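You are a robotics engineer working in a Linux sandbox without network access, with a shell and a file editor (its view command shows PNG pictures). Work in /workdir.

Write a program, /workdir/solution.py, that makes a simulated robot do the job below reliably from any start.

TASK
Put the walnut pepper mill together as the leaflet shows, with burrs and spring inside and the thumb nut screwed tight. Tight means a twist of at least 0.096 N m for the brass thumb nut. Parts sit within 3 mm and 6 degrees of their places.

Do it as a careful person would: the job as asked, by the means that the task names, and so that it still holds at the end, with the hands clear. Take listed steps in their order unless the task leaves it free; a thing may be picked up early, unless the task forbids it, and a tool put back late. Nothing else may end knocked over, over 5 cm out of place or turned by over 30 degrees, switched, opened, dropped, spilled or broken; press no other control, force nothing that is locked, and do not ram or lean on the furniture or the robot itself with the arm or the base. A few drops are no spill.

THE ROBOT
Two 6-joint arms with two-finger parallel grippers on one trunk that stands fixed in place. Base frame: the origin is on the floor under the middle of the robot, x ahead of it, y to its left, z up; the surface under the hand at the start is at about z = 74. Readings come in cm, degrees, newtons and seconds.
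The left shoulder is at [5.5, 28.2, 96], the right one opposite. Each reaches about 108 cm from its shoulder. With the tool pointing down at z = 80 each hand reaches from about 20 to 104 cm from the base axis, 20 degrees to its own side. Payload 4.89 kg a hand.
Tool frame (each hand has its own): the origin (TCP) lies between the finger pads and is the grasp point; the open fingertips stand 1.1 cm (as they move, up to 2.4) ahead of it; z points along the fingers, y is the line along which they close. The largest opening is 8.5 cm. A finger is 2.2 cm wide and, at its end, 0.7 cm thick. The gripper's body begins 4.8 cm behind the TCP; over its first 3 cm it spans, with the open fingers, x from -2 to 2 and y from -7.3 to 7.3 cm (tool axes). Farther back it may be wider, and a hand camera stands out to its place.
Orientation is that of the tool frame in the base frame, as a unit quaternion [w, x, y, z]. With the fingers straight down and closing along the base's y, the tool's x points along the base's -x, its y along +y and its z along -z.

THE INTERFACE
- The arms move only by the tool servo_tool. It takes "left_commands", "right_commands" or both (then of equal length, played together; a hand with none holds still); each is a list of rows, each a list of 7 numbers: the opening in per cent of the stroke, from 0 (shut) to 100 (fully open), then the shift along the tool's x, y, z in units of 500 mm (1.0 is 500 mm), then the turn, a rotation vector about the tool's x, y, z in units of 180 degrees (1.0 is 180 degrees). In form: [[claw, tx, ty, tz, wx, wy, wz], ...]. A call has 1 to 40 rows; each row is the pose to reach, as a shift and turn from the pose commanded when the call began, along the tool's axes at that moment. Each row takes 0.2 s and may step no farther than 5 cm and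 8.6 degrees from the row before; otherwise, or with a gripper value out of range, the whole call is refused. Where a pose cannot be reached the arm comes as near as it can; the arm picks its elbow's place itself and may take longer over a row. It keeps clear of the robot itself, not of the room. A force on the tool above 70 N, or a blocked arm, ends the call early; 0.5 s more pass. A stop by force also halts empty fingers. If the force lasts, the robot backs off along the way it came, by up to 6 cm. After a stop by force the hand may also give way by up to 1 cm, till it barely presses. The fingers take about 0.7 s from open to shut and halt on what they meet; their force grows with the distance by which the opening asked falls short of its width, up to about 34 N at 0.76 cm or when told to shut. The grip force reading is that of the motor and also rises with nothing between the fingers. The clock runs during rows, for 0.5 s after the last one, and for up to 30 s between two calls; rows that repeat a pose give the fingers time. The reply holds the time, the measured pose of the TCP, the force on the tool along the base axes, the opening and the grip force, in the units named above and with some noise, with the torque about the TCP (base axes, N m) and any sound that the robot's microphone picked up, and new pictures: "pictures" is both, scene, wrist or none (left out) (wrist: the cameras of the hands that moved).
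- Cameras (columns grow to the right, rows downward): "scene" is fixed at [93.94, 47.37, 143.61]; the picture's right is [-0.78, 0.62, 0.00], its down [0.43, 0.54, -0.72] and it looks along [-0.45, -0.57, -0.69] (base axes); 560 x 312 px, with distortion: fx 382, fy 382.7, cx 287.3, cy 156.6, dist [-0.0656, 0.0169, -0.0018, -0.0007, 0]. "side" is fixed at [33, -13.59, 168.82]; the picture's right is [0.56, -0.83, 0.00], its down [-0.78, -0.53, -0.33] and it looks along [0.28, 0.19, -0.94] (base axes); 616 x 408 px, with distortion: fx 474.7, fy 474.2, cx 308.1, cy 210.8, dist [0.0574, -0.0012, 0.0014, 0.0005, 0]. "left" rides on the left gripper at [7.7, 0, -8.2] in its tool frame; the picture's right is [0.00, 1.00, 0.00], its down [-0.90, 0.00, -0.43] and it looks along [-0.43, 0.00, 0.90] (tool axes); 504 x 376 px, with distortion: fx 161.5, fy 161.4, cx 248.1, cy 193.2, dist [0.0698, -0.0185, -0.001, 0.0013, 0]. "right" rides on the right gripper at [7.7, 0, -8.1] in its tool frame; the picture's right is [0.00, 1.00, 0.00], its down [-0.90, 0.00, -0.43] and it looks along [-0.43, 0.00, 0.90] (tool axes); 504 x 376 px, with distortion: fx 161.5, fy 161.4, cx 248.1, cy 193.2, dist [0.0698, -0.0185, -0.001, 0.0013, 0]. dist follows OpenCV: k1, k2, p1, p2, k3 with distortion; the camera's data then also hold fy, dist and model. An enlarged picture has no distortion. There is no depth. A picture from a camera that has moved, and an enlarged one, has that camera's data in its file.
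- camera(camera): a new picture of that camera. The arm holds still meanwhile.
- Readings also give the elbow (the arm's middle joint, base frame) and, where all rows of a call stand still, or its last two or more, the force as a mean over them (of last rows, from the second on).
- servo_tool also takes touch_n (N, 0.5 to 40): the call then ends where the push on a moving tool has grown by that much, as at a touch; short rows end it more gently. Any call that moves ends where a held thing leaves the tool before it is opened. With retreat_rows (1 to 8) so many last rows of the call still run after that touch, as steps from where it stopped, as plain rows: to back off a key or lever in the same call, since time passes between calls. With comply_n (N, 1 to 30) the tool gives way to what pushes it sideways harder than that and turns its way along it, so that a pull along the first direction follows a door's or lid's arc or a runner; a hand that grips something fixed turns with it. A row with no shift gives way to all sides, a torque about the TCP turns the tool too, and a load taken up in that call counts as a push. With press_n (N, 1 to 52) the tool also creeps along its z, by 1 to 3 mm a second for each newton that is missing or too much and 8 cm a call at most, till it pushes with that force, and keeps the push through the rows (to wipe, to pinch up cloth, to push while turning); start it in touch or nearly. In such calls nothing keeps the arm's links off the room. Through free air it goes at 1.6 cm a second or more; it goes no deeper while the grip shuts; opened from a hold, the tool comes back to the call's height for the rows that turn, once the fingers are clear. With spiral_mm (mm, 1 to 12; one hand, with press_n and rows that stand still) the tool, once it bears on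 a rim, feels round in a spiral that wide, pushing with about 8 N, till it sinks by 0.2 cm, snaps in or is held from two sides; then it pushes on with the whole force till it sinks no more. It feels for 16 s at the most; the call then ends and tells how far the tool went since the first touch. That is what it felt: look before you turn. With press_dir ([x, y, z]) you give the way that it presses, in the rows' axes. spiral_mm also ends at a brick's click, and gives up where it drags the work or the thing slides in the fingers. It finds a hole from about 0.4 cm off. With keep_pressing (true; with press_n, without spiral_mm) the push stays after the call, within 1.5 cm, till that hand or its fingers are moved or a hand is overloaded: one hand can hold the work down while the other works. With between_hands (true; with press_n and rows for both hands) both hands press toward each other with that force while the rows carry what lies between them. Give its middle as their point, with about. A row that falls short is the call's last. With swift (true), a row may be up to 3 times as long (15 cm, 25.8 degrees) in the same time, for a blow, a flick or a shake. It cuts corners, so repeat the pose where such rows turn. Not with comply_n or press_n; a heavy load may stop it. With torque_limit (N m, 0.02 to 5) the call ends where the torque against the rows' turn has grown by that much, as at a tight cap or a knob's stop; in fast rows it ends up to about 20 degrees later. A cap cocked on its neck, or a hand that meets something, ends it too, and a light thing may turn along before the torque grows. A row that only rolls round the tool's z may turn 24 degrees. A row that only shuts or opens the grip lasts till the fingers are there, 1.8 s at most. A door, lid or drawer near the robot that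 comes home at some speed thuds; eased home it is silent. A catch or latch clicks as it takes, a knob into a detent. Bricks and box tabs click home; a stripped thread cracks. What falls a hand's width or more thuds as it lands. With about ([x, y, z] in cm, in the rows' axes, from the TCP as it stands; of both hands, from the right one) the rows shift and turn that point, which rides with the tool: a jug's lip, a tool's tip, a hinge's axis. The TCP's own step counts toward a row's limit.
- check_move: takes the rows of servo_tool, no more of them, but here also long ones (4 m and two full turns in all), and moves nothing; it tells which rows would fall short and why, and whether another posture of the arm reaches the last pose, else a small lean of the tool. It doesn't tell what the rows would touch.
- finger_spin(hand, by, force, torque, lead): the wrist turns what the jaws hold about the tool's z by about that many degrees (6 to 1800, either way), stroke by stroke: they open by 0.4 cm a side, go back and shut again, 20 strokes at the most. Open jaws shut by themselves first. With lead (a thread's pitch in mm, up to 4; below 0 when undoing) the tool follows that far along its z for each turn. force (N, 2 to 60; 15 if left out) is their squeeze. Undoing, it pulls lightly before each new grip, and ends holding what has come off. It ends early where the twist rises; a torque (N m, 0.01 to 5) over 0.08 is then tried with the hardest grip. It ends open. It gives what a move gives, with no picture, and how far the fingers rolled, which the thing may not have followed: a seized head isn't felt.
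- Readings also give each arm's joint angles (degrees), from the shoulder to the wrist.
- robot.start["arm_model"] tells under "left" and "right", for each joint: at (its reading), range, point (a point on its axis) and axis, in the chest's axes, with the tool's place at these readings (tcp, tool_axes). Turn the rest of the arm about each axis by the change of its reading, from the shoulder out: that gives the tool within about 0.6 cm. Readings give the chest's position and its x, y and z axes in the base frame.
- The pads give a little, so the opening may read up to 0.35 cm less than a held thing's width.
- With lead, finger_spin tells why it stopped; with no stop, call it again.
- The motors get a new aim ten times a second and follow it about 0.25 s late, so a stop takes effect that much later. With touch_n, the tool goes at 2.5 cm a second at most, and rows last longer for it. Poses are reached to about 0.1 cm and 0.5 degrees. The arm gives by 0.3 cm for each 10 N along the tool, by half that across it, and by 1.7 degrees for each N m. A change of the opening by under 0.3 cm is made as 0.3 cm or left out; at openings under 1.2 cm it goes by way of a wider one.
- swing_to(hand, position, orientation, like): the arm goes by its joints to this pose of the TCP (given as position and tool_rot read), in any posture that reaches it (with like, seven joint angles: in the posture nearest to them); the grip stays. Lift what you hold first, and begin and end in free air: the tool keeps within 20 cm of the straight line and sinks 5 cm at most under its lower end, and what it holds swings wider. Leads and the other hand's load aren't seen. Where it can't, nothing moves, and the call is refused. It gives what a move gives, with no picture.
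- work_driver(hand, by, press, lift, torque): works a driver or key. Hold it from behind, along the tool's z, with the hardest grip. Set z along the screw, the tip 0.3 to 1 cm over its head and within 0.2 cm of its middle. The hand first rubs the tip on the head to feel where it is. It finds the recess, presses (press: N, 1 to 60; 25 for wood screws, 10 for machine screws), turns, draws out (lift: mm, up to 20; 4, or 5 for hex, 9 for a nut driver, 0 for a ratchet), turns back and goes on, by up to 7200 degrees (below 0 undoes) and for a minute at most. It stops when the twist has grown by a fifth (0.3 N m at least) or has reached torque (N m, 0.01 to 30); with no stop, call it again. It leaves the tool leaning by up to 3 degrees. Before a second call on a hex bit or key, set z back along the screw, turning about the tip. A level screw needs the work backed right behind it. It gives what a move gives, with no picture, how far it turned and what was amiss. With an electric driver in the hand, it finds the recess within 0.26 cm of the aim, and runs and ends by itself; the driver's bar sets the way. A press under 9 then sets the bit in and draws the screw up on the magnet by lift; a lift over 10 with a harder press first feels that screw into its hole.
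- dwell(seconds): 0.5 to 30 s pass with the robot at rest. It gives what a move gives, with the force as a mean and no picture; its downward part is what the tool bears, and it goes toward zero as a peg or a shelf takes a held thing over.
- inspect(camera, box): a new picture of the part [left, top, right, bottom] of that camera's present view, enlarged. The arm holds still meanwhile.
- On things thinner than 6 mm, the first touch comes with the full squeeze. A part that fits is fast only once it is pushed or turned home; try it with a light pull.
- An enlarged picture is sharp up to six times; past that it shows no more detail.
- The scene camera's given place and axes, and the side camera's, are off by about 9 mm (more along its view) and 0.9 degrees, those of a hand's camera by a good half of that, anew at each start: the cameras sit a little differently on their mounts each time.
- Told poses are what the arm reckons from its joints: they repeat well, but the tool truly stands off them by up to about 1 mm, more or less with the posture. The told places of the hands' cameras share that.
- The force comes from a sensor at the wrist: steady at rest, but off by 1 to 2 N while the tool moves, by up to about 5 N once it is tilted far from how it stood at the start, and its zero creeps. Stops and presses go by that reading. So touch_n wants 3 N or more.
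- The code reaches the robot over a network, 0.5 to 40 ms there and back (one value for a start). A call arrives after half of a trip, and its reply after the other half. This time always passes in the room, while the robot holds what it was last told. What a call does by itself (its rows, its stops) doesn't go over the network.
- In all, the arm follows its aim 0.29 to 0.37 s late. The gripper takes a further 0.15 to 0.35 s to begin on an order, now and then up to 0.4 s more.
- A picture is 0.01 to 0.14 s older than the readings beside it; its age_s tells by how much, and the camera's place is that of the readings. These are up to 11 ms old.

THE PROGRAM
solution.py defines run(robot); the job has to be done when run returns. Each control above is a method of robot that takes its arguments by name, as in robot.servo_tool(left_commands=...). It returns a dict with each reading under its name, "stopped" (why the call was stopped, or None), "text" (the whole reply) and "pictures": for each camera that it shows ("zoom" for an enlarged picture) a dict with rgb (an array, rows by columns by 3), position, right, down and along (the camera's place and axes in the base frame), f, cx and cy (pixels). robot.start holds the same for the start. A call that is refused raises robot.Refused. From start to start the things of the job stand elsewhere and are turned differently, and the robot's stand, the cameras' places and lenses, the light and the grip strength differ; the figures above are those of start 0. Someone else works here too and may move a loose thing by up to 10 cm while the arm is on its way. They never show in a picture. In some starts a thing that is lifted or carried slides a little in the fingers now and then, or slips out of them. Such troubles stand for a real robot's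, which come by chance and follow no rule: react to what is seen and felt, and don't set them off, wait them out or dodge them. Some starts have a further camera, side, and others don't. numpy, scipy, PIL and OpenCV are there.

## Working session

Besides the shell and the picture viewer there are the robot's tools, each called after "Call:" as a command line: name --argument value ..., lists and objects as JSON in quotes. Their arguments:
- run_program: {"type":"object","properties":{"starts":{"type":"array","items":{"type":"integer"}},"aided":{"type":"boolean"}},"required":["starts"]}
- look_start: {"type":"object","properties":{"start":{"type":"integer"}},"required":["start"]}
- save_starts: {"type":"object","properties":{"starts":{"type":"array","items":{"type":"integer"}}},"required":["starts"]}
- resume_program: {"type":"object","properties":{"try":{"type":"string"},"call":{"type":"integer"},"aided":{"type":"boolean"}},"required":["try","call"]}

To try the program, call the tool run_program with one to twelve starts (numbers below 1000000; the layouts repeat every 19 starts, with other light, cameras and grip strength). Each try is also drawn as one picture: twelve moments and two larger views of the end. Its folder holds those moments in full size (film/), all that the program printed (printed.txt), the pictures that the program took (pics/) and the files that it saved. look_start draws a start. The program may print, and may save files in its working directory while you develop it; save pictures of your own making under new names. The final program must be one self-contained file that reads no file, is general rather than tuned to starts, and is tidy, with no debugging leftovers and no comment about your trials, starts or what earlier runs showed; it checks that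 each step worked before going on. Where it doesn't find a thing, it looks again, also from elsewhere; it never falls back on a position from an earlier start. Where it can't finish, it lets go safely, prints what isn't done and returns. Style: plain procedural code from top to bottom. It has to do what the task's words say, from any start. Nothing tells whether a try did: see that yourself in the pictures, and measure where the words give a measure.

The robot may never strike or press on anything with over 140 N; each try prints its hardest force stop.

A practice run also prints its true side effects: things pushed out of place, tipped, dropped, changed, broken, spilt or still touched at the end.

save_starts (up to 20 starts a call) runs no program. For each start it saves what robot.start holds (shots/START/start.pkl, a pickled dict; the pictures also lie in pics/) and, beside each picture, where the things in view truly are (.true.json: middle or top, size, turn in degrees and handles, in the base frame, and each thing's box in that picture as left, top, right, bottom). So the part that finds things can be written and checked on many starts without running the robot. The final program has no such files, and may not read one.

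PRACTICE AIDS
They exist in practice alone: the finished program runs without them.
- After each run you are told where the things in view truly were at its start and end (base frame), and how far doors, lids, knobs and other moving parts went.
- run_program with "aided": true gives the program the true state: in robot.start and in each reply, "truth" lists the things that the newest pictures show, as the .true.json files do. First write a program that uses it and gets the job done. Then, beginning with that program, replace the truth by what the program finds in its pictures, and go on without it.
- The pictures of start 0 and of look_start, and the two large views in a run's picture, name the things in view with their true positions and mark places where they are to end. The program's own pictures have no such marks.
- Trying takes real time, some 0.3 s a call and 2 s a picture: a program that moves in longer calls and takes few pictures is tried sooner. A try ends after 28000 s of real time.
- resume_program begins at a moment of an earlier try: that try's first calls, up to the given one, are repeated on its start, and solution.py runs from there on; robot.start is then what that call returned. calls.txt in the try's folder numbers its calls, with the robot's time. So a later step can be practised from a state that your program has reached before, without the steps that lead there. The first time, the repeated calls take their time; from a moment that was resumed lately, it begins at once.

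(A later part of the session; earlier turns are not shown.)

```bash
cd /workdir/dev; cat p7_work.py; cat lg.sh mk.sh
```

```text
# ---------------------------------------------------------------- taking and mounting

def check_load(cell, hand):
    arm = cell["arms"][hand]
    if not width_fits(*arm["load"], arm["width"]):
        raise Trouble("the %s is not in the fingers as it should be" % arm["load"][0])


def measure_part(cell, name, views):
    """Measure a loose part in a far view, or in that and a close one, which has the last word on how it lies."""
    model, expected, close = MODELS[name], cell["parts"][name], len(views) > 1
    reach, favour = (0.5, 0.15) if close else (1.0, 0.5)
    pose = fit_resting(cell, name, views, place(expected, model["middle"]), reach, expected, favour)
    if np.divide(*support([(model, views[-1])], pose, 2.5)) < 0.35:
        cell["mistakes"].append((name, expected[:3, 3]))
        raise lose(cell, name, expected[:3, 3])
    if name == "ring":
        pose = ring_way_up(cell, views if close else [], pose, expected)
    cell["parts"][name] = at_rest(cell, name, pose)


def grasp(cell, name, plan, hands):
    """Close a hand on a part; plan chooses hand, grip and opening.  Gives the hand, or None if no plan holds."""
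    views = []
    for close in (False, True):
        chosen = plan(cell, name, hands)
        if chosen is None:
            return None
        hand, held, opening = chosen
        hands, arm, before = [hand], cell["arms"][hand], cell["parts"][name]
        park(cell, OTHER[hand])
        tool = before @ inverse(held)
        travel(cell, hand, back_off(tool, 3.5) if close else lifted(tool, safe_height(cell, hand, tool)), opening)
        if not on_shaft(cell, name):
            views.append(look(cell, hand, place(before, MODELS[name]["skin"]), 0.6 if close else 1.5))
            measure_part(cell, name, views)
    if angle(before[:3, 2], cell["parts"][name][:3, 2]) > 20:
        return None
    tool = cell["parts"][name] @ inverse(held)
    move(cell, hand, back_off(tool, 2.5), 1.0)
    if move(cell, hand, tool, 0.5, touch_n=6) and np.linalg.norm(arm["pose"][:3, 3] - tool[:3, 3]) > 0.3:
        raise Trouble("the fingers met something on their way to the %s" % name)
    set_jaws(cell, hand, 0)
    if not width_fits(name, held, arm["width"]):
        set_jaws(cell, hand, opening)
        raise lose(cell, name, before[:3, 3])
    arm["load"] = name, held
    del cell["parts"][name]
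    return hand


def take(cell, name, plan, hands=HANDS):
    hand = grasp(cell, name, plan, hands)
    if hand:
        move(cell, hand, shifted(cell["arms"][hand]["aim"], 2.5 * UP), 0.8)
        check_load(cell, hand)
        if not askew(cell["arms"][hand]["load"][1]):
            find_in_hand(cell, hand)
    return hand


def let_go(cell, hand, pose):
    """Open the fingers and lift the hand; the load is then taken to lie at that pose."""
    arm = cell["arms"][hand]
    name, held = arm["load"]
    arm["load"], arm["screwing"], cell["parts"][name] = None, False, pose
    set_jaws(cell, hand, max(arm["width"], grip_width(name, held)) + 1.2)
    rise(cell, hand)


def set_down(cell, hand):
    """Put the load down on a free spot of the board, and look for it again if it is left to fall over."""
    name, held = cell["arms"][hand]["load"]
    part = plan_set_down(cell, hand)
    tool = part @ inverse(held)
    travel(cell, hand, shifted(tool, 1.5 * UP))
    move(cell, hand, shifted(tool, -0.05 * UP), 0.1, touch_n=3.5)
    let_go(cell, hand, part)
    tilt = angle(part[:3, 2], UP)
    if 12 < tilt and all(abs(tilt - rest) > 12 for rest in (*TOPPLED.get(name, ()), 180)):
        cell["missing"][name] = part[:3, 3]
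        survey(cell)


def shift(cell, name):
    """Move a part to a handier place or nearer to upright; where no hand can get at it, move what is in the way."""
    parts = cell["parts"]
    near = sorted(parts.keys() - cell["missing"].keys(), key=lambda each: np.linalg.norm((parts[each] - parts[name])[:2, 3]))
    for count, other in itertools.product((1, 3), near[:4]):
        rest = {each: pose for each, pose in parts.items() if each == name or each not in [other, *near[:count]]}
        if plan_shift(dict(cell, parts=rest), name) and plan_shift(cell, other):
            hand = take(cell, other, plan_shift)
            if hand:
                set_down(cell, hand)
            return
    raise Trouble("no hand can get at the %s" % name)


def steer(cell, hand, goal):
    """Bring the tool to a pose as closely as the arm can, correcting by its readings."""
    arm = cell["arms"][hand]
    move(cell, hand, goal, 1.0)
    for _ in range(3):
        miss = goal[:3, 3] - arm["pose"][:3, 3]
        if np.hypot(*miss[:2]) < 0.05:
            break
        aim = shifted(arm["aim"], miss * [1, 1, 0])
        servo(cell, hand, [shifted(aim, 0.3 * UP), aim, aim])


def sight_seat(cell, hand):
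    """Hover by the shaft and measure it and the load; gives the load's pose if it could sink to the foot's underside."""
    name, held = cell["arms"][hand]["load"]
    mill, choices = cell["parts"]["mill"], {}
    for spin, worth in seat_ratings(cell, hand, name, held, range(0, 360, 90 if name in KEYED else 15)).items():
        tool = spins(mill, [spin])[0] @ inverse(held)
        if name == "crank" and "nut" in cell["parts"]:
            to_nut = place(inverse(mill), cell["parts"]["nut"][:3, 3])
            worth -= max(level(spin) @ to_nut, 0) * 100 / np.linalg.norm(to_nut) ** 3
        choices[spin] = worth, lifted(tool, safe_height(cell, hand, tool))
    if not choices:
        raise Trouble("the %s can't be brought to its seat with this grip" % name)
    spin, views = views_of_mill(cell, hand, choices, 0.4, place(mill, MODELS["foot"]["skin"]))
    check_load(cell, hand)
    fit_mill(cell, views)
    find_in_hand(cell, hand)
    held = cell["arms"][hand]["load"][1]
    if name == "nut" and (np.hypot(*held[:2, 3]) > 0.5 or angle(held[:3, 2], -UP) > 8):
        raise Trouble("the nut has slid too far in the fingers to be turned")
    return spins(cell["parts"]["mill"], [spin])[0]


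def lowest_release(cell, hand, tool):
    """How far down the shaft the hand can bring its load before it would touch the mill."""
    arm = cell["arms"][hand]
    name, points = arm["load"][0], place(cell["parts"]["mill"], MODELS["mill"]["edges"][:, :3])
    for height in SEAT[name] + np.arange(0, 1.6, 0.05):
        above = [shifted(tool, (height + more) * UP) for more in (0, 1, 3, 6)]
        if all(posture(arm, pose, 4) and clearance(cell, gripper_boxes(pose, arm["width"]),
                                                    (points, np.ones(len(points)))) > 0.1 for pose in above):
            return height
    raise Trouble("the %s can't be brought down to its seat with this grip" % name)


def sweep(cell, hand, pose, axis, by):
    """Turn the load about the shaft to either side of a pose, as far as the arm can, and back to it."""
    angles = by * np.r_[np.linspace(0, -1, 6), np.linspace(-1, 1, 11), np.linspace(1, 0, 6), 0]
    poses = [turned(pose, spin * UP, axis) for spin in angles]
    things = obstacles(cell, hand, ["mill"])
    servo(cell, hand, [pose for pose in poses if room_at(cell, hand, pose, 2.0, things, leeway=4) > 0.1] or [pose])


def lower(cell, hand, line, height, step):
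    """Feel the way down till the load is at that height over the foot's underside; gives the height reached."""
    arm = cell["arms"][hand]
    if height < arm["aim"][2, 3] - line[2, 3]:
        move(cell, hand, shifted(line, height * UP), step, touch_n=4)
    return arm["pose"][2, 3] - line[2, 3]


def thread(cell, hand, seat, hops):
    """Lower the load down the shaft by touch; tells whether it got to its seat.

    Where it catches, it is lifted a little and tried close by.  A square hole is turned to and fro on the shaft's
    shoulder till it drops on, and then once more through its play, which leaves the shaft true to it.
    """
    arm = cell["arms"][hand]
    name, held = arm["load"]
    tool = seat @ inverse(held)
    goal, slack = (SEAT[name] + 0.1, 0.6) if name == "nut" else (lowest_release(cell, hand, tool), 0.22)
    travel(cell, hand, lifted(tool, safe_height(cell, hand, tool)))
    steer(cell, hand, shifted(tool, (SHAFT_TOP + 0.4) * UP))
    centred = shifted(arm["aim"], (tool[2, 3] - arm["aim"][2, 3]) * UP)
    for count, hop in enumerate(hops):
        line = shifted(centred, turn([0, 0, heading_of(tool[:3, 0])]) @ hop)
        if count:
            move(cell, hand, shifted(arm["aim"], 0.4 * UP), 0.2)
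            move(cell, hand, shifted(line, (arm["aim"][2, 3] - line[2, 3]) * UP))
        reached = lower(cell, hand, line, max(goal, SHOULDER - 0.6), 0.1)
        if name in KEYED and abs(reached - SHOULDER) < 0.4:
            sweep(cell, hand, shifted(line, (reached - 0.15) * UP), seat[:3, 3], KEY_PLAY * (1 + count % 3))
            reached = lower(cell, hand, line, SHOULDER - 0.6, 0.1)
        if reached < SHOULDER - 0.4:
            if name in KEYED:
                sweep(cell, hand, arm["aim"], seat[:3, 3], KEY_PLAY)
            if lower(cell, hand, line, goal + 1.2, 0.5) < goal + 1.4:
                lower(cell, hand, line, goal, 0.1)
        check_load(cell, hand)
        if arm["pose"][2, 3] - line[2, 3] < goal + slack + 0.03 * count:
            return True
    return False


def bring_to_seat(cell, hand):
    """Thread the load on the shaft, measuring anew and searching wider where it won't go; gives its pose."""
    name = cell["arms"][hand]["load"][0]
    for radius, first in ((0.12, 0), (0.25, 0), (0.18, 45)):
        seat = sight_seat(cell, hand)
        if thread(cell, hand, seat, [np.zeros(3)] + [radius * level(first + way) for way in (0, 180, 90, 270)]):
            if name in KEYED:
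                cell["parts"]["mill"] = seat
            return seat @ frame(SEAT[name] * UP)
    raise Trouble("the %s catches on the shaft" % name)


def seated(cell, hand, name):
    """Look for a part on the shaft; tells whether it is down on its seat."""
    cell["parts"].pop(name, None)
    height = find_on_shaft(cell, hand, name)
    if height is None:
        cell["missing"].setdefault(name, cell["parts"]["mill"][:3, 3] + [5, 0, 0])
        return False
    cell["missing"].pop(name, None)
    return height < dict(spring=0.7, crank=0.6).get(name, 0.27)


def count_in(cell, name):
    """From now on a seated part is a piece of the mill."""
    part, mill = cell["parts"].pop(name), cell["parts"]["mill"]
    if name == "crank":
        cell["parts"]["mill"] = frame(mill[:3, 3], turn([0, 0, heading_of(part[:3, 0])]))
    cell["done"].append(name)
    MODELS["mill"] = mill_model(cell["done"])
    print("the %s is on" % name)


def confirm(cell, hand, name):
    if not seated(cell, hand, name):
        raise Trouble("the %s is not on its seat" % name)
    count_in(cell, name)


# ---------------------------------------------------------------- the nut

def steady_mill(cell, hand):
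    """Slide the open fingers round the foot and shut them."""
    arm, (_, tool) = cell["arms"][hand], plan_hold(cell, hand)
    park(cell, OTHER[hand])
    travel(cell, hand, stand_off(tool, 8), STROKE)
    arm["steadies"] = True
    if move(cell, hand, tool, 0.5, touch_n=6) and np.linalg.norm(arm["pose"][:3, 3] - tool[:3, 3]) > 0.3:
        raise lose(cell, "mill", cell["parts"]["mill"][:3, 3])
    set_jaws(cell, hand, WIDTH["mill"] + 0.6)
    set_jaws(cell, hand, 0)
    if abs(arm["width"] - WIDTH["mill"]) > 0.45:
        raise lose(cell, "mill", cell["parts"]["mill"][:3, 3])


def leave_mill(cell, hand):
    arm = cell["arms"][hand]
    set_jaws(cell, hand, STROKE)
    move(cell, hand, stand_off(arm["aim"], 8), 1.0)
    arm["steadies"] = False


def spin_nut(cell, hand, by, seat):
    """Turn the nut stroke by stroke, then roll the open hand back and centre it; tells whether the twist rose."""
    arm = cell["arms"][hand]
    reply = control(cell, "finger_spin", hand=hand, by=by, force=20, torque=1.9 * TIGHT, lead=PITCH_MM * np.sign(by))
    arm["aim"], roll = arm["pose"], reply[hand + "_joint angles"][6] * arm["side"]
    notice_slips(cell)
    set_jaws(cell, hand, WIDTH["nut"] + 1.0)
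    servo(cell, hand, spins(lifted(arm["aim"], arm["aim"][2, 3] + 0.2), np.linspace(0, roll, 2 + int(abs(roll) / 8))))
    arm["load"] = "nut", upright_grip("nut", heading_of(arm["aim"][:3, 0]), 0, 0.1)
    move(cell, hand, seat @ inverse(arm["load"][1]))
    return "twist" in (reply["stopped"] or "")


def twist_felt(cell, hand, readings):
    return np.mean([control(cell, "dwell", seconds=0.5)[hand + "_wrist_torque"][2] for _ in range(readings)])


def prove_twist(cell, hand):
    """Turn the nut on in small steps with the hardest grip; gives the twist that it has stood."""
    arm = cell["arms"][hand]
    at_ease, twists = twist_felt(cell, hand, 6), [0.0]
    set_jaws(cell, hand, 0)
    check_load(cell, hand)
    while len(twists) < 28 and twists[-1] < 1.9 * TIGHT:
        servo(cell, hand, spins(arm["aim"], (1.5, 1.5)))
        twists.append(twist_felt(cell, hand, 3) - at_ease)
    set_jaws(cell, hand, WIDTH["nut"] + 1.0)
    return max(twists)


def screw_down(cell, hand):
    """Run the nut down its thread and tighten it; a nut that binds early is backed off and started again."""
    arm, bindings = cell["arms"][hand], 0
    nut, seat = (arm["pose"] @ arm["load"][1])[:3, 3], place(cell["parts"]["mill"], SEAT["nut"] * UP)
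    to_go, seat = nut[2] - seat[2], frame(seat + (nut - seat) * [0.5, 0.5, 0])
    for count, by in enumerate([150] + [600] * 11):
        bound = spin_nut(cell, hand, by, seat)
        to_go -= 0 if bound else by / 360 * PITCH_MM / 10
        if bound and to_go > 0.4 and count < 5:
            spin_nut(cell, hand, -180, seat)
        elif bound or to_go < -0.25:
            twist, bindings = prove_twist(cell, hand), bindings + bound
            print("the nut stands a twist of %.2f N m" % twist)
            if twist > 1.4 * TIGHT or bindings == 3:
                return
    raise Trouble("the nut does not come tight")


def fasten(cell):
    """One hand steadies the foot while the other puts the nut on and screws it tight."""
    hands = [hand for hand in HANDS if plan_hold(cell, OTHER[hand])]
    if not hands:
        return shift(cell, "mill")
    if on_shaft(cell, "nut"):
        steady_mill(cell, OTHER[hands[0]])
        hand = grasp(cell, "nut", plan_mount, hands[:1])
        if hand is None:
            raise Trouble("no hand can get at the nut")
    else:
        if plan_mount(cell, "nut", hands) is None:
            return shift(cell, "nut")
        hand = take(cell, "nut", plan_mount, hands)
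        if hand is None:
            return
        steady_mill(cell, OTHER[hand])
        bring_to_seat(cell, hand)
    cell["arms"][hand]["screwing"] = True
    screw_down(cell, hand)
    let_go(cell, hand, cell["parts"]["mill"] @ frame(SEAT["nut"] * UP))
    park(cell, hand)
    leave_mill(cell, OTHER[hand])
    park(cell, OTHER[hand])
    confirm(cell, hand, "nut")


#!/bin/bash
# lg.sh RUN T0 T1 : compact log between robot times
awk -v a=$2 -v b=$3 '$1>=a && $1<=b' /workdir/runs/$1*/log.txt | grep -v " view \|dwell" | sed "s/servo_tool/st/; s/; the command.*//; s/ {}//; s/{'touch_n': \([0-9.]*\)}/t\1/; s/ T \[[^]]*\]//; s/(.* hand): the force on the tool changed by as much as was asked/TOUCH/" | cut -c1-${4:-150}
#!/bin/bash
cd /workdir/dev; cat "$@" > ../solution.py
```

```bash
cd /workdir/dev; ./mk.sh p[0-9]_*.py; wc -l ../solution.py; cat ../runs/025_start43*/printed.txt | head -60; ls ../runs/025_start43* | head -80 | tr '\n' ' '
```

```text
1756 ../solution.py
240 #96 the ring can't be brought down to its seat with this grip
281 #112 the right hand has no free way
340 #126 the right hand has no free way
395 #140 the right hand has no free way
578 #200 the spring has slipped out of the fingers
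1114 #449 the nut is not where it should be
1204 #475 the nut is not where it should be
1320 #510 the nut is not where it should be
1446 #544 the nut is not where it should be
1538 #574 no hand can get at the nut
1607 #589 no hand can get at the nut
1679 #605 no hand can get at the nut
1753 #621 no hand can get at the nut
1825 #637 no hand can get at the nut
1897 #653 no hand can get at the nut
1970 #669 no hand can get at the nut
2043 #685 no hand can get at the nut
2116 #701 no hand can get at the nut
2188 #717 no hand can get at the nut
2263 #733 the nut could not be put on
2297 #734 not done: nut
calls.txt ck_barrel_253.pkl ck_cone_28.pkl ck_crank_342.pkl ck_disc_283.pkl ck_head_313.pkl ck_nut_429.pkl ck_nut_447.pkl ck_nut_470.pkl ck_nut_497.pkl ck_nut_502.pkl ck_nut_540.pkl ck_nut_574.pkl ck_nut_589.pkl ck_nut_605.pkl ck_nut_621.pkl ck_nut_637.pkl ck_nut_653.pkl ck_nut_669.pkl ck_nut_685.pkl ck_nut_701.pkl ck_nut_717.pkl ck_ring_159.pkl ck_ring_60.pkl ck_ring_78.pkl ck_spring_188.pkl ck_spring_222.pkl film film.png fits.pkl log.txt mos_105.pkl mos_112.pkl mos_119.pkl mos_126.pkl mos_133.pkl mos_140.pkl mos_147.pkl mos_154.pkl mos_20.pkl mos_214.pkl mos_222.pkl mos_28.pkl mos_462.pkl mos_470.pkl mos_489.pkl mos_497.pkl mos_525.pkl mos_533.pkl mos_540.pkl mos_558.pkl mos_566.pkl mos_574.pkl mos_581.pkl mos_589.pkl mos_597.pkl mos_605.pkl mos_613.pkl mos_621.pkl mos_629.pkl mos_637.pkl mos_645.pkl mos_653.pkl mos_661.pkl mos_669.pkl mos_677.pkl mos_685.pkl mos_693.pkl mos_701.pkl mos_709.pkl mos_717.pkl mos_725.pkl mos_733.pkl pics printed.txt solution.py v001.pkl v002.pkl v003.pkl v004.pkl 
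```

Call:
run_program --starts '[57]' --aided false

```text
start 57: the program ran to its end; ended at 862 s after 343 calls; force stops 0; side effects: none; picture: runs/026_start57/film.png
truly, at the start (base frame, cm): mill foot middle [61.8, -2.1, 82.6], turned 85.0 degrees; white cone burr middle [59.4, -17.4, 76.0], turned -50.0 degrees; grey ring burr middle [53.1, 5.6, 76.1], turned 170.0 degrees; steel spring middle [64.0, -17.7, 76.4], turned -45.0 degrees; walnut barrel middle [57.3, 18.5, 79.6], turned 161.0 degrees; brass bearing disc middle [75.5, -15.3, 75.7], turned -63.0 degrees; walnut mill head middle [66.0, -25.6, 76.4], turned -66.0 degrees; brass crank middle [49.6, -15.1, 75.1], turned 100.0 degrees; brass thumb nut middle [56.1, -5.4, 76.1], turned -23.0 degrees; grey plastic board middle [65.8, -7.0, 74.6], turned -90.0 degrees
truly, at the end (base frame, cm): mill foot middle [61.6, -2.1, 82.6], turned 88.0 degrees; white cone burr middle [61.5, -2.1, 77.4], turned 178.0 degrees; grey ring burr middle [61.6, -2.1, 77.5], turned -164.0 degrees; steel spring middle [61.7, -2.1, 79.4], turned -78.0 degrees; walnut barrel middle [61.6, -2.2, 81.0], turned 131.0 degrees; brass bearing disc middle [61.7, -2.1, 85.3], turned -47.0 degrees; walnut mill head middle [61.7, -2.1, 87.0], turned -39.0 degrees; brass crank middle [61.7, 0.3, 89.3], turned 86.0 degrees; brass thumb nut middle [61.6, -2.1, 90.1], turned -51.0 degrees; herb rub tin middle [38.8, 56.5, 75.2], turned -79.0 degrees; brown gift box right inner wall middle [39.5, 65.8, 74.1], turned to -0.0 degrees (shut 90.0, open 0.0); brown gift box right wall top middle [39.5, 68.8, 74.1], turned to -0.0 degrees (shut 90.0, open 0.0); brown gift box right outer wall middle [39.5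, 71.9, 74.1], turned to -0.0 degrees (shut 90.0, open 0.0); brown gift box right back ear middle [47.3, 72.8, 74.1], turned to 0.0 degrees (shut 90.0, open 0.0); brown gift box right lid wing middle [55.2, 73.8, 74.1], turned to 0.0 degrees (shut 90.0, open 0.0); brown gift box right front ear middle [31.7, 72.8, 74.1], turned to -0.0 degrees (shut 90.0, open 0.0)
truly, parts that move: brown gift box right inner wall turns from 90 (shut) to 0 (open) degrees: -0 at the start, -0 to -0 on the way, -0 at the end; brown gift box right wall top turns from 90 (shut) to 0 (open) degrees: -0 at the start, -0 to -0 on the way, -0 at the end; brown gift box right outer wall turns from 90 (shut) to 0 (open) degrees: -0 at the start, -0 to -0 on the way, -0 at the end; brown gift box right back ear turns from 90 (shut) to 0 (open) degrees: 0 at the start, 0 to 0 on the way, 0 at the end; brown gift box right lid wing turns from 90 (shut) to 0 (open) degrees: 0 at the start, 0 to 0 on the way, 0 at the end; brown gift box right front ear turns from 90 (shut) to 0 (open) degrees: -0 at the start, -0 to -0 on the way, -0 at the end
the cone is on
the ring is on
the spring is on
the barrel is on
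the disc is on
the head is on
the crank is on
the nut stands a twist of 0.22 N m
the nut is on
the mill is put together
```

```bash
cd /workdir/dev; ./lg.sh 025_start43 150 470 190 | cut -c1-190 | head -90; cat ck.py t26.py t25.py | head -120
```

```text
159.2 #61 st left 24 [66.13 15.43 94.46] F [-0.8, -0.7, -0.4] w 7.24 j7 14.5  
162.7 #62 st left 14 [74.32 13.93 94.46] F [0.0, -0.4, -1.1] w 7.24 j7 54.4  
163.8 #63 st left 2 t10 [74.27 13.89 94.25] F [0.3, -0.1, -1.1] w 7.24 j7 54.3  
163.8    rest mill [27] 0.68 [74.01 13.22 75.15] z [-0. -0.  1.] yaw -131.0
166.7 #65 st left 1 [74.36 13.85 94.26] F [0.1, -0.4, -0.6] w 7.24 j7 54.9  
172.9 #66 st left 15 t10 [74.35 13.88 81.09] F [0.0, -0.3, 0.0] w 7.24 j7 54.9  
172.9    rest mill [27, 28] 0.66 [74.02 13.2  75.16] z [ 0. -0.  1.] yaw -131.3
177.2 #68 st left 2 [74.3  13.83 80.12] F [0.5, 0.1, -0.4] w 7.24 j7 54.4  
179.1 #69 st left 6 t6 [74.34 13.84 77.54] F [0.1, -0.6, -0.2] w 7.24 j7 54.4  
180.9 #70 st left 3 [74.34 13.84 77.54] F [0.1, -0.3, -0.1] w 5.53 j7 54.4  
182.6 #71 st left 5 [74.28 13.82 80.04] F [0.7, -0.2, -3.6] w 5.53 j7 54.5  
182.6    fit ['mill'] [29] 0.55 [-1.21 -0.02  2.41] z [ 0.7   0.   -0.71] yaw 20.4
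182.6    fit ['mill'] [29] 0.56 [-1.25 -0.02  2.45] z [ 0.7   0.   -0.71] yaw 18.4
188.1 #73 st left 10 [74.33 13.84 94.62] F [0.8, -0.2, -4.2] w 5.53 j7 54.5  
189.8 #74 st left 5 [63.44  0.65 94.57] F [-0.3, -1.2, -3.6] w 5.53 j7 43.4  
196.7 #75 st left 17 t10 [63.46  0.66 79.28] F [-0.1, -1.0, -2.8] w 5.53 j7 43.5  
200.8 #76 st left 17 t3.5 [63.43  0.67 77.74] F [-0.5, -1.1, -3.5] w 5.53 j7 43.4  
202.5 #77 st left 3 [63.43  0.67 77.74] F [-0.3, -0.7, -0.5] w 6.8 j7 43.4  
205.8 #78 st left 13 [63.43  0.65 94.3 ] F [-0.1, -0.8, -0.2] w 6.8 j7 43.5  
205.8 == shift ['mill'] -> None
205.8 checkpoint ring 78
205.8 == stands_well [] -> True
209.6 #79 st left 1 [63.42  0.68 94.39] F [0.3, -0.6, 0.0] w 6.8 j7 43.5  
213.3 #80 st left 15 [ 46.03  46.03 105.15] F [-0.8, -0.2, -0.1] w 6.8 j7 -25.3  
216.2 #81 st right 11 [ 50.26 -10.9   94.45] F [-0.1, 0.4, -0.2] w 4.84 j7 4.2  
216.2    rest ring [30] 0.71 [ 50.06 -11.02  74.  ] z [-0. -0.  1.] yaw 0.0
216.2 teeth 0
216.2 teeth 0
218.7 #83 st right 3 [ 50.39 -11.02  94.47] F [-0.3, 0.2, 0.2] w 4.84 j7 15.2  
225.2 #84 st right 16 t10 [ 50.33 -11.05  80.2 ] F [-0.6, 0.9, 0.5] w 4.8 j7 15.2  
225.2    rest ring [30, 31] 0.68 [ 50.18 -11.05  73.87] z [-0.05  0.    1.  ] yaw 0.5
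225.2 teeth 1.0
225.2 teeth 0
227.4 #86 st right 2 [ 50.28 -11.05  79.32] F [-0.4, 1.3, 0.7] w 4.8 j7 15.6  
229.5 #87 st right 7 t6 [ 50.28 -11.05  76.77] F [-1.0, 1.3, 0.6] w 4.8 j7 15.6  
231.2 #88 st right 3 [ 50.28 -11.06  76.77] F [-1.0, 1.1, 0.5] w 3.08 j7 15.6  
232.9 #89 st right 5 [ 50.37 -10.98  79.26] F [-0.2, 1.2, -1.0] w 3.08 j7 15.6  
232.9    fit ['ring'] [32] 0.78 [-0.99  0.01  2.67] z [ 0.42 -0.01 -0.91] yaw 179.1
232.9    fit ['ring'] [32] 0.79 [-0.97  0.01  2.67] z [ 0.41 -0.01 -0.91] yaw -179.7
236.6 #91 st right 11 [ 50.32 -11.04  94.88] F [-0.3, 0.3, -1.0] w 3.08 j7 15.6  
238.3 #92 st right 5 [67.58 -8.65 94.85] F [-0.3, 0.8, -0.5] w 3.08 j7 31.2  
240.0 #94 st right 4 [71.8   2.66 94.81] F [-0.4, -0.2, -0.3] w 3.08 j7 37.8  
240.0    fit ['mill'] [33, 34] 0.61 [62.78  0.23 75.16] z [0. 0. 1.] yaw -153.7
240.0    fit ['ring'] [35] 0.81 [-0.97  0.01  2.67] z [ 0.41 -0.01 -0.91] yaw 179.5
240.0    fit ['ring'] [35] 0.81 [-0.97  0.01  2.67] z [ 0.41 -0.01 -0.91] yaw 179.6
240.0 PRINT the ring can't be brought down to its seat with this grip
241.9 #97 st right 1 [71.83  2.65 95.36] F [1.0, 0.6, -0.9] w 3.08 j7 37.8  
245.8 #98 st right 16 [ 45.98 -46.04 105.18] F [0.3, 1.0, -1.1] w 3.08 j7 -25.3  
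248.7 #99 st left 11 [ 63.23  12.08 107.14] F [-0.5, 0.1, 0.0] w 8.48 j7 15.7  
248.7 guesses mill 49 [62.8  0.2 82.6] t0; mill 49 [62.8  0.2 82.6] t0; spring 4 [73.4 -5.  76.4] t0; spring 2 [64.   0.  75.8] t90; spring 2 [65.5 -2.5 75.8] t90; spring 1 [52.6  6.1 75.8] 
281.0 #106 st left 8 [ 62.75 -15.12 107.24] F [-0.4, -0.4, 0.1] w 8.48 j7 35.6  
281.0 guesses mill 28 [62.8  0.1 82.6] t0; spring 4 [73.3 -5.  76.4] t0; spring 3 [64.   0.2 75.8] t92; spring 1 [ 73.3 -26.9  75.8] t89; spring 1 [ 72.2 -29.1  75.8] t91; barrel 8 [ 63.5 -2
281.0 PRINT the right hand has no free way
311.9 #113 st left 8 [ 63.26  12.1  107.21] F [-0.7, -0.6, -0.3] w 8.48 j7 15.5  
311.9 guesses mill 49 [62.9  0.2 82.6] t0; mill 49 [62.9  0.2 82.6] t0; mill 6 [52.   2.8 76.9] t99; spring 4 [73.4 -5.  76.4] t0; spring 2 [64.   0.  75.8] t90; spring 2 [65.8 -2.9 75.8] t9
339.8 #120 st left 8 [ 62.74 -15.16 107.22] F [-0.4, 0.6, -0.2] w 8.48 j7 35.6  
339.8 guesses mill 28 [62.8  0.1 82.6] t0; spring 4 [73.3 -5.  76.4] t0; spring 3 [63.6  0.1 75.8] t91; spring 1 [ 73.9 -27.2  75.8] t90; spring 1 [ 72.2 -29.1  75.8] t91; barrel 6 [ 63.2 -2
339.8 PRINT the right hand has no free way
368.4 #127 st left 8 [ 63.23  12.15 107.18] F [-0.7, -0.3, 0.2] w 8.48 j7 15.5  
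368.4 guesses mill 50 [62.9  0.1 82.6] t0; mill 50 [62.9  0.1 82.6] t0; spring 4 [73.4 -5.  76.4] t0; spring 2 [62.7 -0.9 75.8] t91; spring 2 [64.  -3.2 75.8] t90; spring 1 [74.8 -6.5 75.8] 
395.2 #134 st left 8 [ 62.77 -15.09 107.22] F [-0.6, 0.4, -0.2] w 8.48 j7 35.6  
395.2 guesses mill 28 [62.8  0.1 82.6] t0; spring 4 [73.3 -5.  76.4] t0; spring 2 [63.9  0.2 75.8] t90; spring 1 [ 73.3 -26.9  75.8] t91; barrel 6 [ 63.3 -20.6  79.6] t0; barrel 6 [ 63.2 -20
395.2 PRINT the right hand has no free way
420.7 #141 st left 8 [ 63.25  12.08 107.18] F [-0.8, -0.1, 0.4] w 8.48 j7 15.6  
420.7 guesses mill 49 [62.9  0.2 82.6] t0; mill 49 [62.9  0.2 82.6] t0; spring 4 [73.3 -4.9 76.4] t0; spring 2 [64.   0.  75.8] t90; spring 2 [65.8 -2.9 75.8] t90; barrel 31 [65.8 22.8 79.6]
452.5 #148 st left 8 [ 62.81 -15.15 107.23] F [-0.4, 0.2, 0.2] w 8.48 j7 35.6  
452.5 guesses mill 29 [62.8  0.1 82.6] t0; mill 6 [ 51.9 -20.9  76.9] t100; spring 4 [73.3 -5.  76.4] t0; spring 2 [63.9  0.2 75.8] t90; spring 1 [ 73.3 -26.9  75.8] t90; spring 1 [ 72.1 -29
import pickle,glob,sys
import numpy as np
r,n=sys.argv[1:3]; show=sys.argv[3:] or [n]
for f in sorted(glob.glob(f'/workdir/runs/{r}/ck_{n}_*.pkl'),key=lambda s:int(s.split('_')[-1][:-4])):
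    c,t=pickle.load(open(f,'rb'))
    for m in show:
        p=c['parts'].get('mill' if m=='foot' else m)
        print(f.split('/')[-1],m,t[m]['centre'],t[m]['tilt'],t[m]['yaw'],'| believed',None if p is None else (p[:3,3].round(1),p[:3,2].round(2)))
exec(open('t25.py').read().replace('__name__=="__main__"',"False"))
_travel=travel
def travel(cell,hand,goal,opening=None):
    try: return _travel(cell,hand,goal,opening)
    except Trouble as e:
        P=builtins.print
        if 'free way' not in str(e): raise
        arm=cell['arms'][hand]; start,things=arm['aim'],obstacles(cell,hand); width=max(arm['width'],opening or 0)
        lowest=max(safe_height(cell,hand,start),safe_height(cell,hand,goal))
        P('FAIL',hand,'start',start[:3,3],start[:3,2],'%.0f'%heading_of(start[:3,0]),'goal',goal[:3,3],goal[:3,2],'%.0f'%heading_of(goal[:3,0]),'other',cell['arms'][OTHER[hand]]['pose'][:3,3],'lowest',lowest)

        for extra,draw_in,detour in itertools.product((0,),(0,1),(0,360)):
            up,over=lifted(start,lowest+extra),lifted(goal,lowest+extra)
            first,second=eased(arm,up,draw_in),eased(arm,over,draw_in)
            way=glide(up,first)+glide(first,second,detour=detour)+glide(second,over)+glide(over,goal,1.0)
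            bad=[(k,p) for k,p in enumerate(way) if room_at(cell,hand,p,width,things,True,4)<.1]
            P('  ',draw_in,detour,'n',len(way),'bad',[k for k,_ in bad][:30],*([bad[0][1][:3,3],why(cell,hand,bad[0][1],width,things,True)] if bad else []))
        S['fails']=S.get('fails',0)+1
        if S['fails']>=int(sys.argv[4]): os._exit(0)
        raise
dry(int(sys.argv[1])%19,int(sys.argv[1]),float(sys.argv[2]),False,int(sys.argv[3]))
import sys
exec(open('dry.py').read().replace("__name__=='__main__'","False"))
def why(cell,hand,tool,width,things,loaded=False):
    arm=cell['arms'][hand]; st=posture(arm,tool)
    if st is None: return 'no posture'
    b=gripper_boxes(tool,width)+link_boxes(st['joints'])+(load_box(arm,tool) if loaded else [])
    c=[clearance(cell,[x],things) for x in b]; k=int(np.argmin(c))
    e=clearance(cell,[b[k]],(np.zeros((1,3)),np.ones(1)))
    return 'box %d room %.2f (env %.2f) roll %.0f'%(k,c[k],e,st['roll'])
def mk(k,seed=None):
    rng=np.random.default_rng(k if seed is None else seed); MODELS['mill']=mill_model([]); st,board,parts=layout(k,rng)
    return dict(arms={h:make_arm(st,h) for h in HANDS},parts=parts,board=board,done=[],missing={},crank_headings=[])
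if __name__=="__main__":
  for k in (11,16):
    cell=mk(k); p=cell['parts']['cone']; print=builtins.print
    print(k,'cone in board',place(inverse(cell['board']),place(p,MODELS['cone']['middle'])),'axis',p[:3,2], 'board',cell['board'][:3,3])
    print({n:np.round(place(inverse(cell['board']),q[:3,3])[:2],1) for n,q in cell['parts'].items()})
    hand='right' if p[1,3]<0 else 'left'
    pts,w=obstacles(cell,hand,['cone'],False)
    for held in shifting_grips(cell,'cone')[-18:]+[g for g in shifting_grips(cell,'cone') if (p@inverse(g))[2,2]<-.9][:12]:
        tool=p@inverse(held); print(tool[:3,3],tool[:3,2],tool[:3,1],why(cell,hand,tool,grip_width('cone',held)+.9,(pts,w)))
```

```bash
cd /workdir/dev; python ck.py 025_start43 nut | head -8; ./lg.sh 025_start43 1040 1330 170 | grep -v guesses | head -90
```

```text
ck_nut_429.pkl nut [48.2, -16.2, 74.9] 166 -82.0 | believed (array([ 48. , -16. ,  75.9]), array([ 0.08, -0.1 , -0.99]))
ck_nut_447.pkl nut [61.4, -11.5, 76.2] 141 -26.0 | believed (array([ 61. , -14.9,  76.2]), array([-0.12,  0.99, -0.  ]))
ck_nut_470.pkl nut [61.4, -11.5, 76.2] 141 -26.0 | believed (array([ 61.4, -11.1,  75.2]), array([-0., -0.,  1.]))
ck_nut_497.pkl nut [61.4, -11.5, 76.2] 141 -26.0 | believed (array([ 61.4, -11.1,  75.2]), array([-0., -0.,  1.]))
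ck_nut_502.pkl nut [61.4, -11.5, 76.2] 141 -26.0 | believed (array([ 61.8, -10.7,  76.2]), array([-0.59, -0.8 ,  0.11]))
ck_nut_540.pkl nut [61.4, -11.5, 76.2] 141 -26.0 | believed (array([69.8,  6.5, 76.1]), array([-0.37,  0.92,  0.1 ]))
ck_nut_574.pkl nut [61.4, -11.5, 76.2] 141 -26.0 | believed (array([65.8, -0.1, 76.1]), array([ 0.49, -0.87,  0.07]))
ck_nut_589.pkl nut [61.4, -11.5, 76.2] 141 -26.0 | believed (array([65.8, -0.1, 76.1]), array([ 0.49, -0.87,  0.07]))
1041.0 #423 st left 3 [62.33  0.06 90.94] F [0.1, 0.9, 0.0] w 2.96 j7 -144.7  
1042.5 #424 st left 4 [62.31  0.09 94.43] F [0.2, 1.2, 0.0] w 2.96 j7 -144.7  
1044.2 #425 st left 3 [62.31  0.09 94.43] F [0.1, 1.3, 0.1] w 1.48 j7 -144.7  
1045.5 #426 st left 3 [55.01  6.66 94.37] F [0.4, 0.9, -0.2] w 1.48 j7 -146.6  
1047.2 #428 st left 5 [56.97 -8.59 94.45] F [0.4, 1.7, 0.7] w 1.48 j7 -135.5  
1047.2    fit [] [150, 151] 0.69 [60.76 -0.78 75.71] z [0.15 0.07 0.99] yaw 27.4
1047.2    fit [] [150, 151] 0.69 [60.76 -0.78 75.71] z [0.15 0.07 0.99] yaw 27.4
1047.2    fit [] [150, 151] 0.55 [62.74  0.12 75.23] z [0. 0. 1.] yaw 26.7
1047.2 == find_on_shaft ['left', 'crank'] -> 0.3377732683349812
1047.2 PRINT the crank is on
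1047.2 checkpoint nut 429
1047.2 == stands_well [] -> True
1062.3 #430 st left 22 [ 48.31  34.28 102.81] F [-0.3, -0.5, 0.1] w 1.48 j7 -41.5  
1064.2 #431 st left 6 [ 45.95  46.03 105.17] F [0.1, 0.3, -0.4] w 1.48 j7 -25.3  
1067.1 #432 st right 10 [ 48.7  -16.41  94.47] F [0.5, 0.7, 0.9] w 3.56 j7 31.1  
1067.1    rest nut [152] 0.65 [ 47.97 -16.01  75.9 ] z [ 0.06 -0.07 -1.  ] yaw 0.1
1070.2 #434 st right 3 [ 48.84 -16.03  94.48] F [0.1, 1.0, 1.5] w 3.56 j7 20.7  
1076.8 #435 st right 16 t10 [ 48.89 -16.02  80.04] F [-0.4, 1.3, 0.4] w 3.56 j7 20.8  
1076.8    rest nut [152, 153] 0.66 [ 48.   -16.02  75.8 ] z [-0.03 -0.09 -1.  ] yaw -0.3
1078.6 #437 st right 3 [ 49.   -15.95  78.95] F [0.7, 1.5, 0.8] w 3.56 j7 20.8  
1080.5 #438 st right 6 t6 [ 48.91 -16.14  76.58] F [-1.6, 0.6, 5.8] w 3.56 j7 20.5  
1082.4 #439 st right 3 [ 49.   -16.14  76.6 ] F [0.7, 2.6, 5.2] w 1.96 j7 20.7  
1084.1 #440 st right 5 [ 48.91 -16.24  78.95] F [0.2, 1.5, -0.1] w 1.96 j7 20.7  
1084.1    fit ['nut'] [154] 0.53 [0.   0.04 1.41] z [-0.7  -0.02  0.71] yaw 161.2
1084.1    fit ['nut'] [154] 0.73 [0.23 0.06 1.16] z [-0.84 -0.06  0.54] yaw 152.1
1088.3 #442 st right 11 [ 48.88 -16.22  94.89] F [0.5, 1.3, -0.4] w 1.96 j7 20.7  
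1093.8 #443 st right 24 [ 61.11 -15.22  94.92] F [0.5, 1.2, 0.8] w 1.96 j7 -101.2  
1101.1 #444 st right 18 t10 [ 61.1  -15.24  78.86] F [0.4, 1.5, 1.6] w 1.96 j7 -101.1  
1104.2 #445 st right 17 t3.5 [ 61.12 -15.24  77.84] F [0.9, 0.5, 1.8] w 1.96 j7 -101.1 stopped in row 13 TOUCH
1106.0 #446 st right 3 [ 61.12 -15.24  77.84] F [0.5, 0.1, 1.2] w 3.24 j7 -101.1  
1109.2 #447 st right 13 [ 61.13 -15.16  94.4 ] F [0.8, 1.2, 0.5] w 3.24 j7 -101.0  
1109.2 == shift ['nut'] -> None
1109.2 checkpoint nut 447
1109.2 == stands_well [] -> True
1113.7 #448 st right 12 [ 60.85 -12.79  94.5 ] F [-1.6, 0.1, -0.9] w 3.64 j7 -70.4  
1113.7    rest nut [155] 0.16 [ 60.42 -14.22  76.2 ] z [-0.12  0.99  0.01] yaw -171.6
1113.7 PRINT the nut is not where it should be
1118.1 #450 st right 16 [ 46.1  -45.94 105.3 ] F [-0.8, 0.5, -0.4] w 3.64 j7 -25.0  
1119.4 #451 st left 3 [ 45.96  46.01 105.17] F [-0.3, -1.0, -0.1] w 1.48 j7 -25.3  
1122.5 #452 st left 12 [ 64.35  11.35 105.28] F [-0.8, 0.0, 0.4] w 1.48 j7 16.0  
1124.7 #454 st left 7 [ 64.4  -11.67 105.3 ] F [-0.6, -0.3, 0.1] w 1.48 j7 32.9  
1124.7    fit [] [156, 157] 0.30 [62.54  0.24 74.91] z [ 0.01 -0.02  1.  ] yaw 27.5
1124.7    fit [] [156, 157] 0.24 [62.58  0.2  75.13] z [ 0.01 -0.03  1.  ] yaw 27.2
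1124.7    fit [] [156, 157] 0.44 [62.71 -0.1  75.19] z [0.   0.01 1.  ] yaw 27.6
1124.7 == find_on_shaft ['left', 'nut'] -> None
1128.1 #456 st left 7 [ 63.22  12.09 107.36] F [0.0, -0.4, -0.4] w 8.52 j7 15.5  
1161.7 #463 st left 11 [ 45.95  46.02 105.15] F [-0.3, -0.3, -0.2] w 8.52 j7 -25.4  
1164.2 #464 st right 9 [ 63.45 -19.72 107.17] F [-0.1, 0.6, -0.5] w 8.52 j7 8.6  
1164.2 checkpoint nut 470
1164.2 == stands_well [] -> True
1196.5 #471 st right 5 [ 61.38 -11.02  94.36] F [-0.8, 0.9, 0.4] w 3.6 j7 -13.0  
1196.5    rest nut [170] 0.44 [ 61.34 -11.48  75.2 ] z [-0. -0.  1.] yaw 0.0
1198.3 #473 st right 3 [ 61.35 -11.41  94.34] F [0.1, 0.2, -0.3] w 3.6 j7 1.4  
1204.3 #474 st right 15 t10 [ 61.36 -11.41  81.36] F [-0.7, 0.3, 0.2] w 3.6 j7 1.3  
1204.3    rest nut [170, 171] 0.35 [ 61.3  -11.51  75.2 ] z [-0. -0.  1.] yaw 0.0
1204.3 PRINT the nut is not where it should be
1207.6 #476 st right 10 [ 61.32 -11.44  94.36] F [-1.1, 1.1, -1.1] w 3.6 j7 1.3  
1209.3 #477 st right 3 [ 61.32 -11.44  94.36] F [-1.1, 0.8, -1.1] w 1.52 j7 1.3  
1210.6 #478 st right 3 [68.26 -5.21 94.3 ] F [-0.5, -0.8, -0.7] w 1.52 j7 4.5  
1212.1 #480 st right 4 [65.03  6.66 94.34] F [-0.5, -0.6, 0.1] w 1.52 j7 14.1  
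1212.1    fit [] [172, 173] 0.20 [62.9  -0.17 75.17] z [-0.  0.  1.] yaw 27.2
1212.1    fit [] [172, 173] 0.19 [62.92  0.04 75.21] z [-0.01 -0.01  1.  ] yaw 28.3
1212.1    fit [] [172, 173] 0.36 [62.5  -0.05 75.26] z [0.02 0.01 1.  ] yaw 28.2
1212.1 == find_on_shaft ['right', 'nut'] -> None
1217.4 #482 st right 17 [ 46.06 -45.91 105.31] F [-0.9, 1.5, -0.8] w 1.52 j7 -25.0  
1220.3 #483 st left 11 [ 63.24  12.08 107.25] F [-0.7, -0.3, -0.1] w 8.52 j7 15.6  
1253.8 #490 st left 11 [ 45.9   45.96 105.18] F [-0.2, -0.5, -0.3] w 8.52 j7 -25.5  
1256.3 #491 st right 9 [ 63.49 -19.78 107.12] F [-0.7, -0.2, -0.5] w 8.52 j7 8.5  
1256.3 checkpoint nut 497
1256.3 == stands_well [] -> True
1288.6 #498 st right 5 [ 61.39 -11.04  94.39] F [-0.5, 0.5, -0.2] w 3.6 j7 -13.1  
1288.6    rest nut [186] 0.43 [ 61.31 -11.46  75.2 ] z [-0. -0.  1.] yaw 0.0
1290.7 #500 st right 3 [ 61.3  -11.36  94.36] F [-0.6, 1.1, -0.7] w 3.6 j7 1.8  
1296.8 #501 st right 15 t10 [ 61.34 -11.39  81.33] F [-0.1, 0.0, -0.4] w 3.6 j7 1.7  
1296.8    rest nut [186, 187] 0.38 [ 61.81 -10.72  76.23] z [-0.59 -0.8   0.11] yaw -31.1
1296.8 checkpoint nut 502
1296.8 == stands_well [] -> True
1301.9 #503 st right 9 [ 61.29 -11.39  94.33] F [0.0, -0.1, -0.6] w 3.6 j7 1.7  
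1304.6 #504 st right 10 [ 60.55 -12.5   94.37] F [0.9, 0.6, 0.8] w 3.6 j7 -42.2  
1305.7 #505 st right 2 t10 [ 60.55 -12.46  94.3 ] F [0.8, 0.1, -0.3] w 3.6 j7 -42.1  
1305.7    rest nut [188] 0.56 [ 61.58 -10.56  76.24] z [-0.23 -0.97 -0.1 ] yaw -14.2
1312.0 #507 st right 25 [ 60.95 -12.85  94.3 ] F [0.7, 1.7, 0.4] w 3.6 j7 73.2  
1313.9 #508 st right 6 [ 61.01 -12.92  94.34] F [2.2, 0.7, 1.2] w 3.6 j7 105.6  
1320.2 #509 st right 15 t10 [ 61.01 -12.99  81.03] F [1.5, 0.8, 1.8] w 3.6 j7 105.4  
1320.2    rest nut [188, 189] 0.31 [ 61.58 -10.59  76.22] z [-0.3  -0.95 -0.03] yaw -17.6
1320.2 PRINT the nut is not where it should be
1323.5 #511 st right 10 [ 61.04 -12.92  94.18] F [2.2, 0.6, 0.5] w 3.6 j7 105.5  
1324.5 #512 st right 1 [ 61.04 -12.93  94.34] F [2.6, 1.0, 1.1] w 3.6 j7 105.5  
1329.0 #513 st right 19 [ 46.1  -45.9  105.29] F [-0.7, 0.3, 0.3] w 3.6 j7 -25.2  
```

```bash
cd /workdir/dev; grep -l . ../runs/0*_start*/log.txt | while read f; do n=$(grep -c "shift \['nut'\]" $f); [ $n -gt 0 ] && echo $f $n; done; cat dv.py | head -60
```

```text
../runs/019_start0/log.txt 1
../runs/021_start5/log.txt 5
../runs/025_start43/log.txt 1
import os,sys,pickle,glob,time
import numpy as np
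np.set_printoptions(precision=3, suppress=True, linewidth=160)
for _f in sorted(glob.glob('/workdir/dev/p[0-9]_*.py')): exec(compile(open(_f).read(),_f,'exec'))
from PIL import Image, ImageDraw
def L(f): return pickle.load(open(f,'rb'))
CAL0={'right':np.array([0.235,0.55,0.236,0.049,-0.192,-0.327]),'left':np.array([-0.594,0.104,0.82,-0.369,0.243,-0.157])}
def told(z):
    u,s,v=np.linalg.svd(np.array([z['right'],z['down'],z['along']]).T); return frame(z['position'],u@v)
def V(z,cal=CAL0,blocks=()):
    c=cal[z['cam']]
    return make_view(z['rgb'],told(z)@frame(c[:3],turn(c[3:])),z['f'],z['cx'],z['cy'],blocks)
def draw(view,items,s=1.0,text='',crop=None,gamma=0.7):
    im=np.uint8(255*(np.clip(view['image'],0,255)/255)**gamma)
    o=np.zeros(2)
    if crop is not None:
        c,half=crop; u,d=project(view,c); h=half*view['f']/d; o=u-h; s=s/(2*h)
        im=cv2.warpAffine(im,np.array([[s,0,-o[0]*s+s/2-.5],[0,s,-o[1]*s+s/2-.5]]),(int(round(2*h*s)),)*2,flags=cv2.INTER_CUBIC)
    elif s!=1: im=cv2.resize(im,None,fx=s,fy=s,interpolation=cv2.INTER_CUBIC)
    m=Image.fromarray(im); d=ImageDraw.Draw(m)
    for model,pose in items:
        P,u,n,l=outline(model,pose,view)
        if len(P)<3: continue
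        g,w=nearest_edges(view,u,n,1.5)
        for a,b,ww in zip((u-o+.5)*s-.5,n,w):
            t=b[::-1]*[1,-1]*1.2
            d.line([tuple(a-t),tuple(a+t)],fill=(0,255,0) if ww>.4 else (255,0,0))
    d.text((3,3),text,fill=(255,0,255))
    return m
def grid(ims,cols,out='/workdir/pics/s.png'):
    w=max(m.width for m in ims);h=max(m.height for m in ims)
    W=Image.new('RGB',(w*cols,h*((len(ims)+cols-1)//cols)))
    for i,m in enumerate(ims): W.paste(m,((i%cols)*w,(i//cols)*h))
    W.save(out)
NAMES={'mill foot':'foot','white cone burr':'cone','grey ring burr':'ring','steel spring':'spring','walnut barrel':'barrel','brass bearing disc':'disc','walnut mill head':'head','brass crank':'crank','brass thumb nut':'nut'}
def truth_pose(t):
    p=np.array(t['centre'],float); p[2]=t['foot_top_z'][0]
    if t['name']=='brass crank': p-=2.4*level(t['yaw'])
    return frame(p,turn([0,0,t['yaw']]))
def rect(view,pose,xr,yr,s=150,step=.2,plane='xy',z=0,gamma=.7):
    xs=np.arange(xr[0],xr[1],1/s); ys=np.arange(yr[1],yr[0],-1/s)
    X,Y=np.meshgrid(xs,ys); P=np.dstack([X,Y,0*X+z] if plane=='xy' else [X,0*X+z,Y])
    u=np.float32(project(view,place(pose,P))[0])
    im=cv2.remap(view.get('rgb',view['image']),u,None,cv2.INTER_CUBIC)
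    m=Image.fromarray(np.uint8(255*(np.clip(im,0,255)/255.)**gamma)).convert('RGBA'); ov=Image.new('RGBA',m.size,(0,0,0,0)); d=ImageDraw.Draw(ov)
    for x in np.arange(np.ceil(xr[0]/step)*step,xr[1],step):
        d.line([((x-xr[0])*s,0),((x-xr[0])*s,m.height)],fill=(0,255,255,60)); d.text(((x-xr[0])*s+2,2),'%g'%round(x,2),fill=(255,0,255,255))
    for y in np.arange(np.ceil(yr[0]/step)*step,yr[1],step):
        d.line([(0,(yr[1]-y)*s),(m.width,(yr[1]-y)*s)],fill=(0,255,255,60)); d.text((2,(yr[1]-y)*s+1),'%g'%round(y,2),fill=(255,0,255,255))
    return Image.alpha_composite(m,ov).convert('RGB')
def RV(run,i):
    z=L(f'{run}/v{i:03d}.pkl'); v=make_view(cv2.imdecode(z['jpg'],1),z['pose'],z['f'],*z['c'],z['blocks']); v['z']=z; v['id']=i; return v
def fit_items(run):
    for nm,vs,pose,q in L(run+'/fits.pkl'):
        M=MODELS[nm] if isinstance(nm,str) else None
        yield nm,M,vs,pose,q
def fixc(solids):
    return [tuple(s and (dict(s,section=CIRCLE) if len(s['section'][0])==48 else s) for s in p) for p in solids]
def showfits(run,ids,s=378,cols=4):
    ims=[]; seen={}
```

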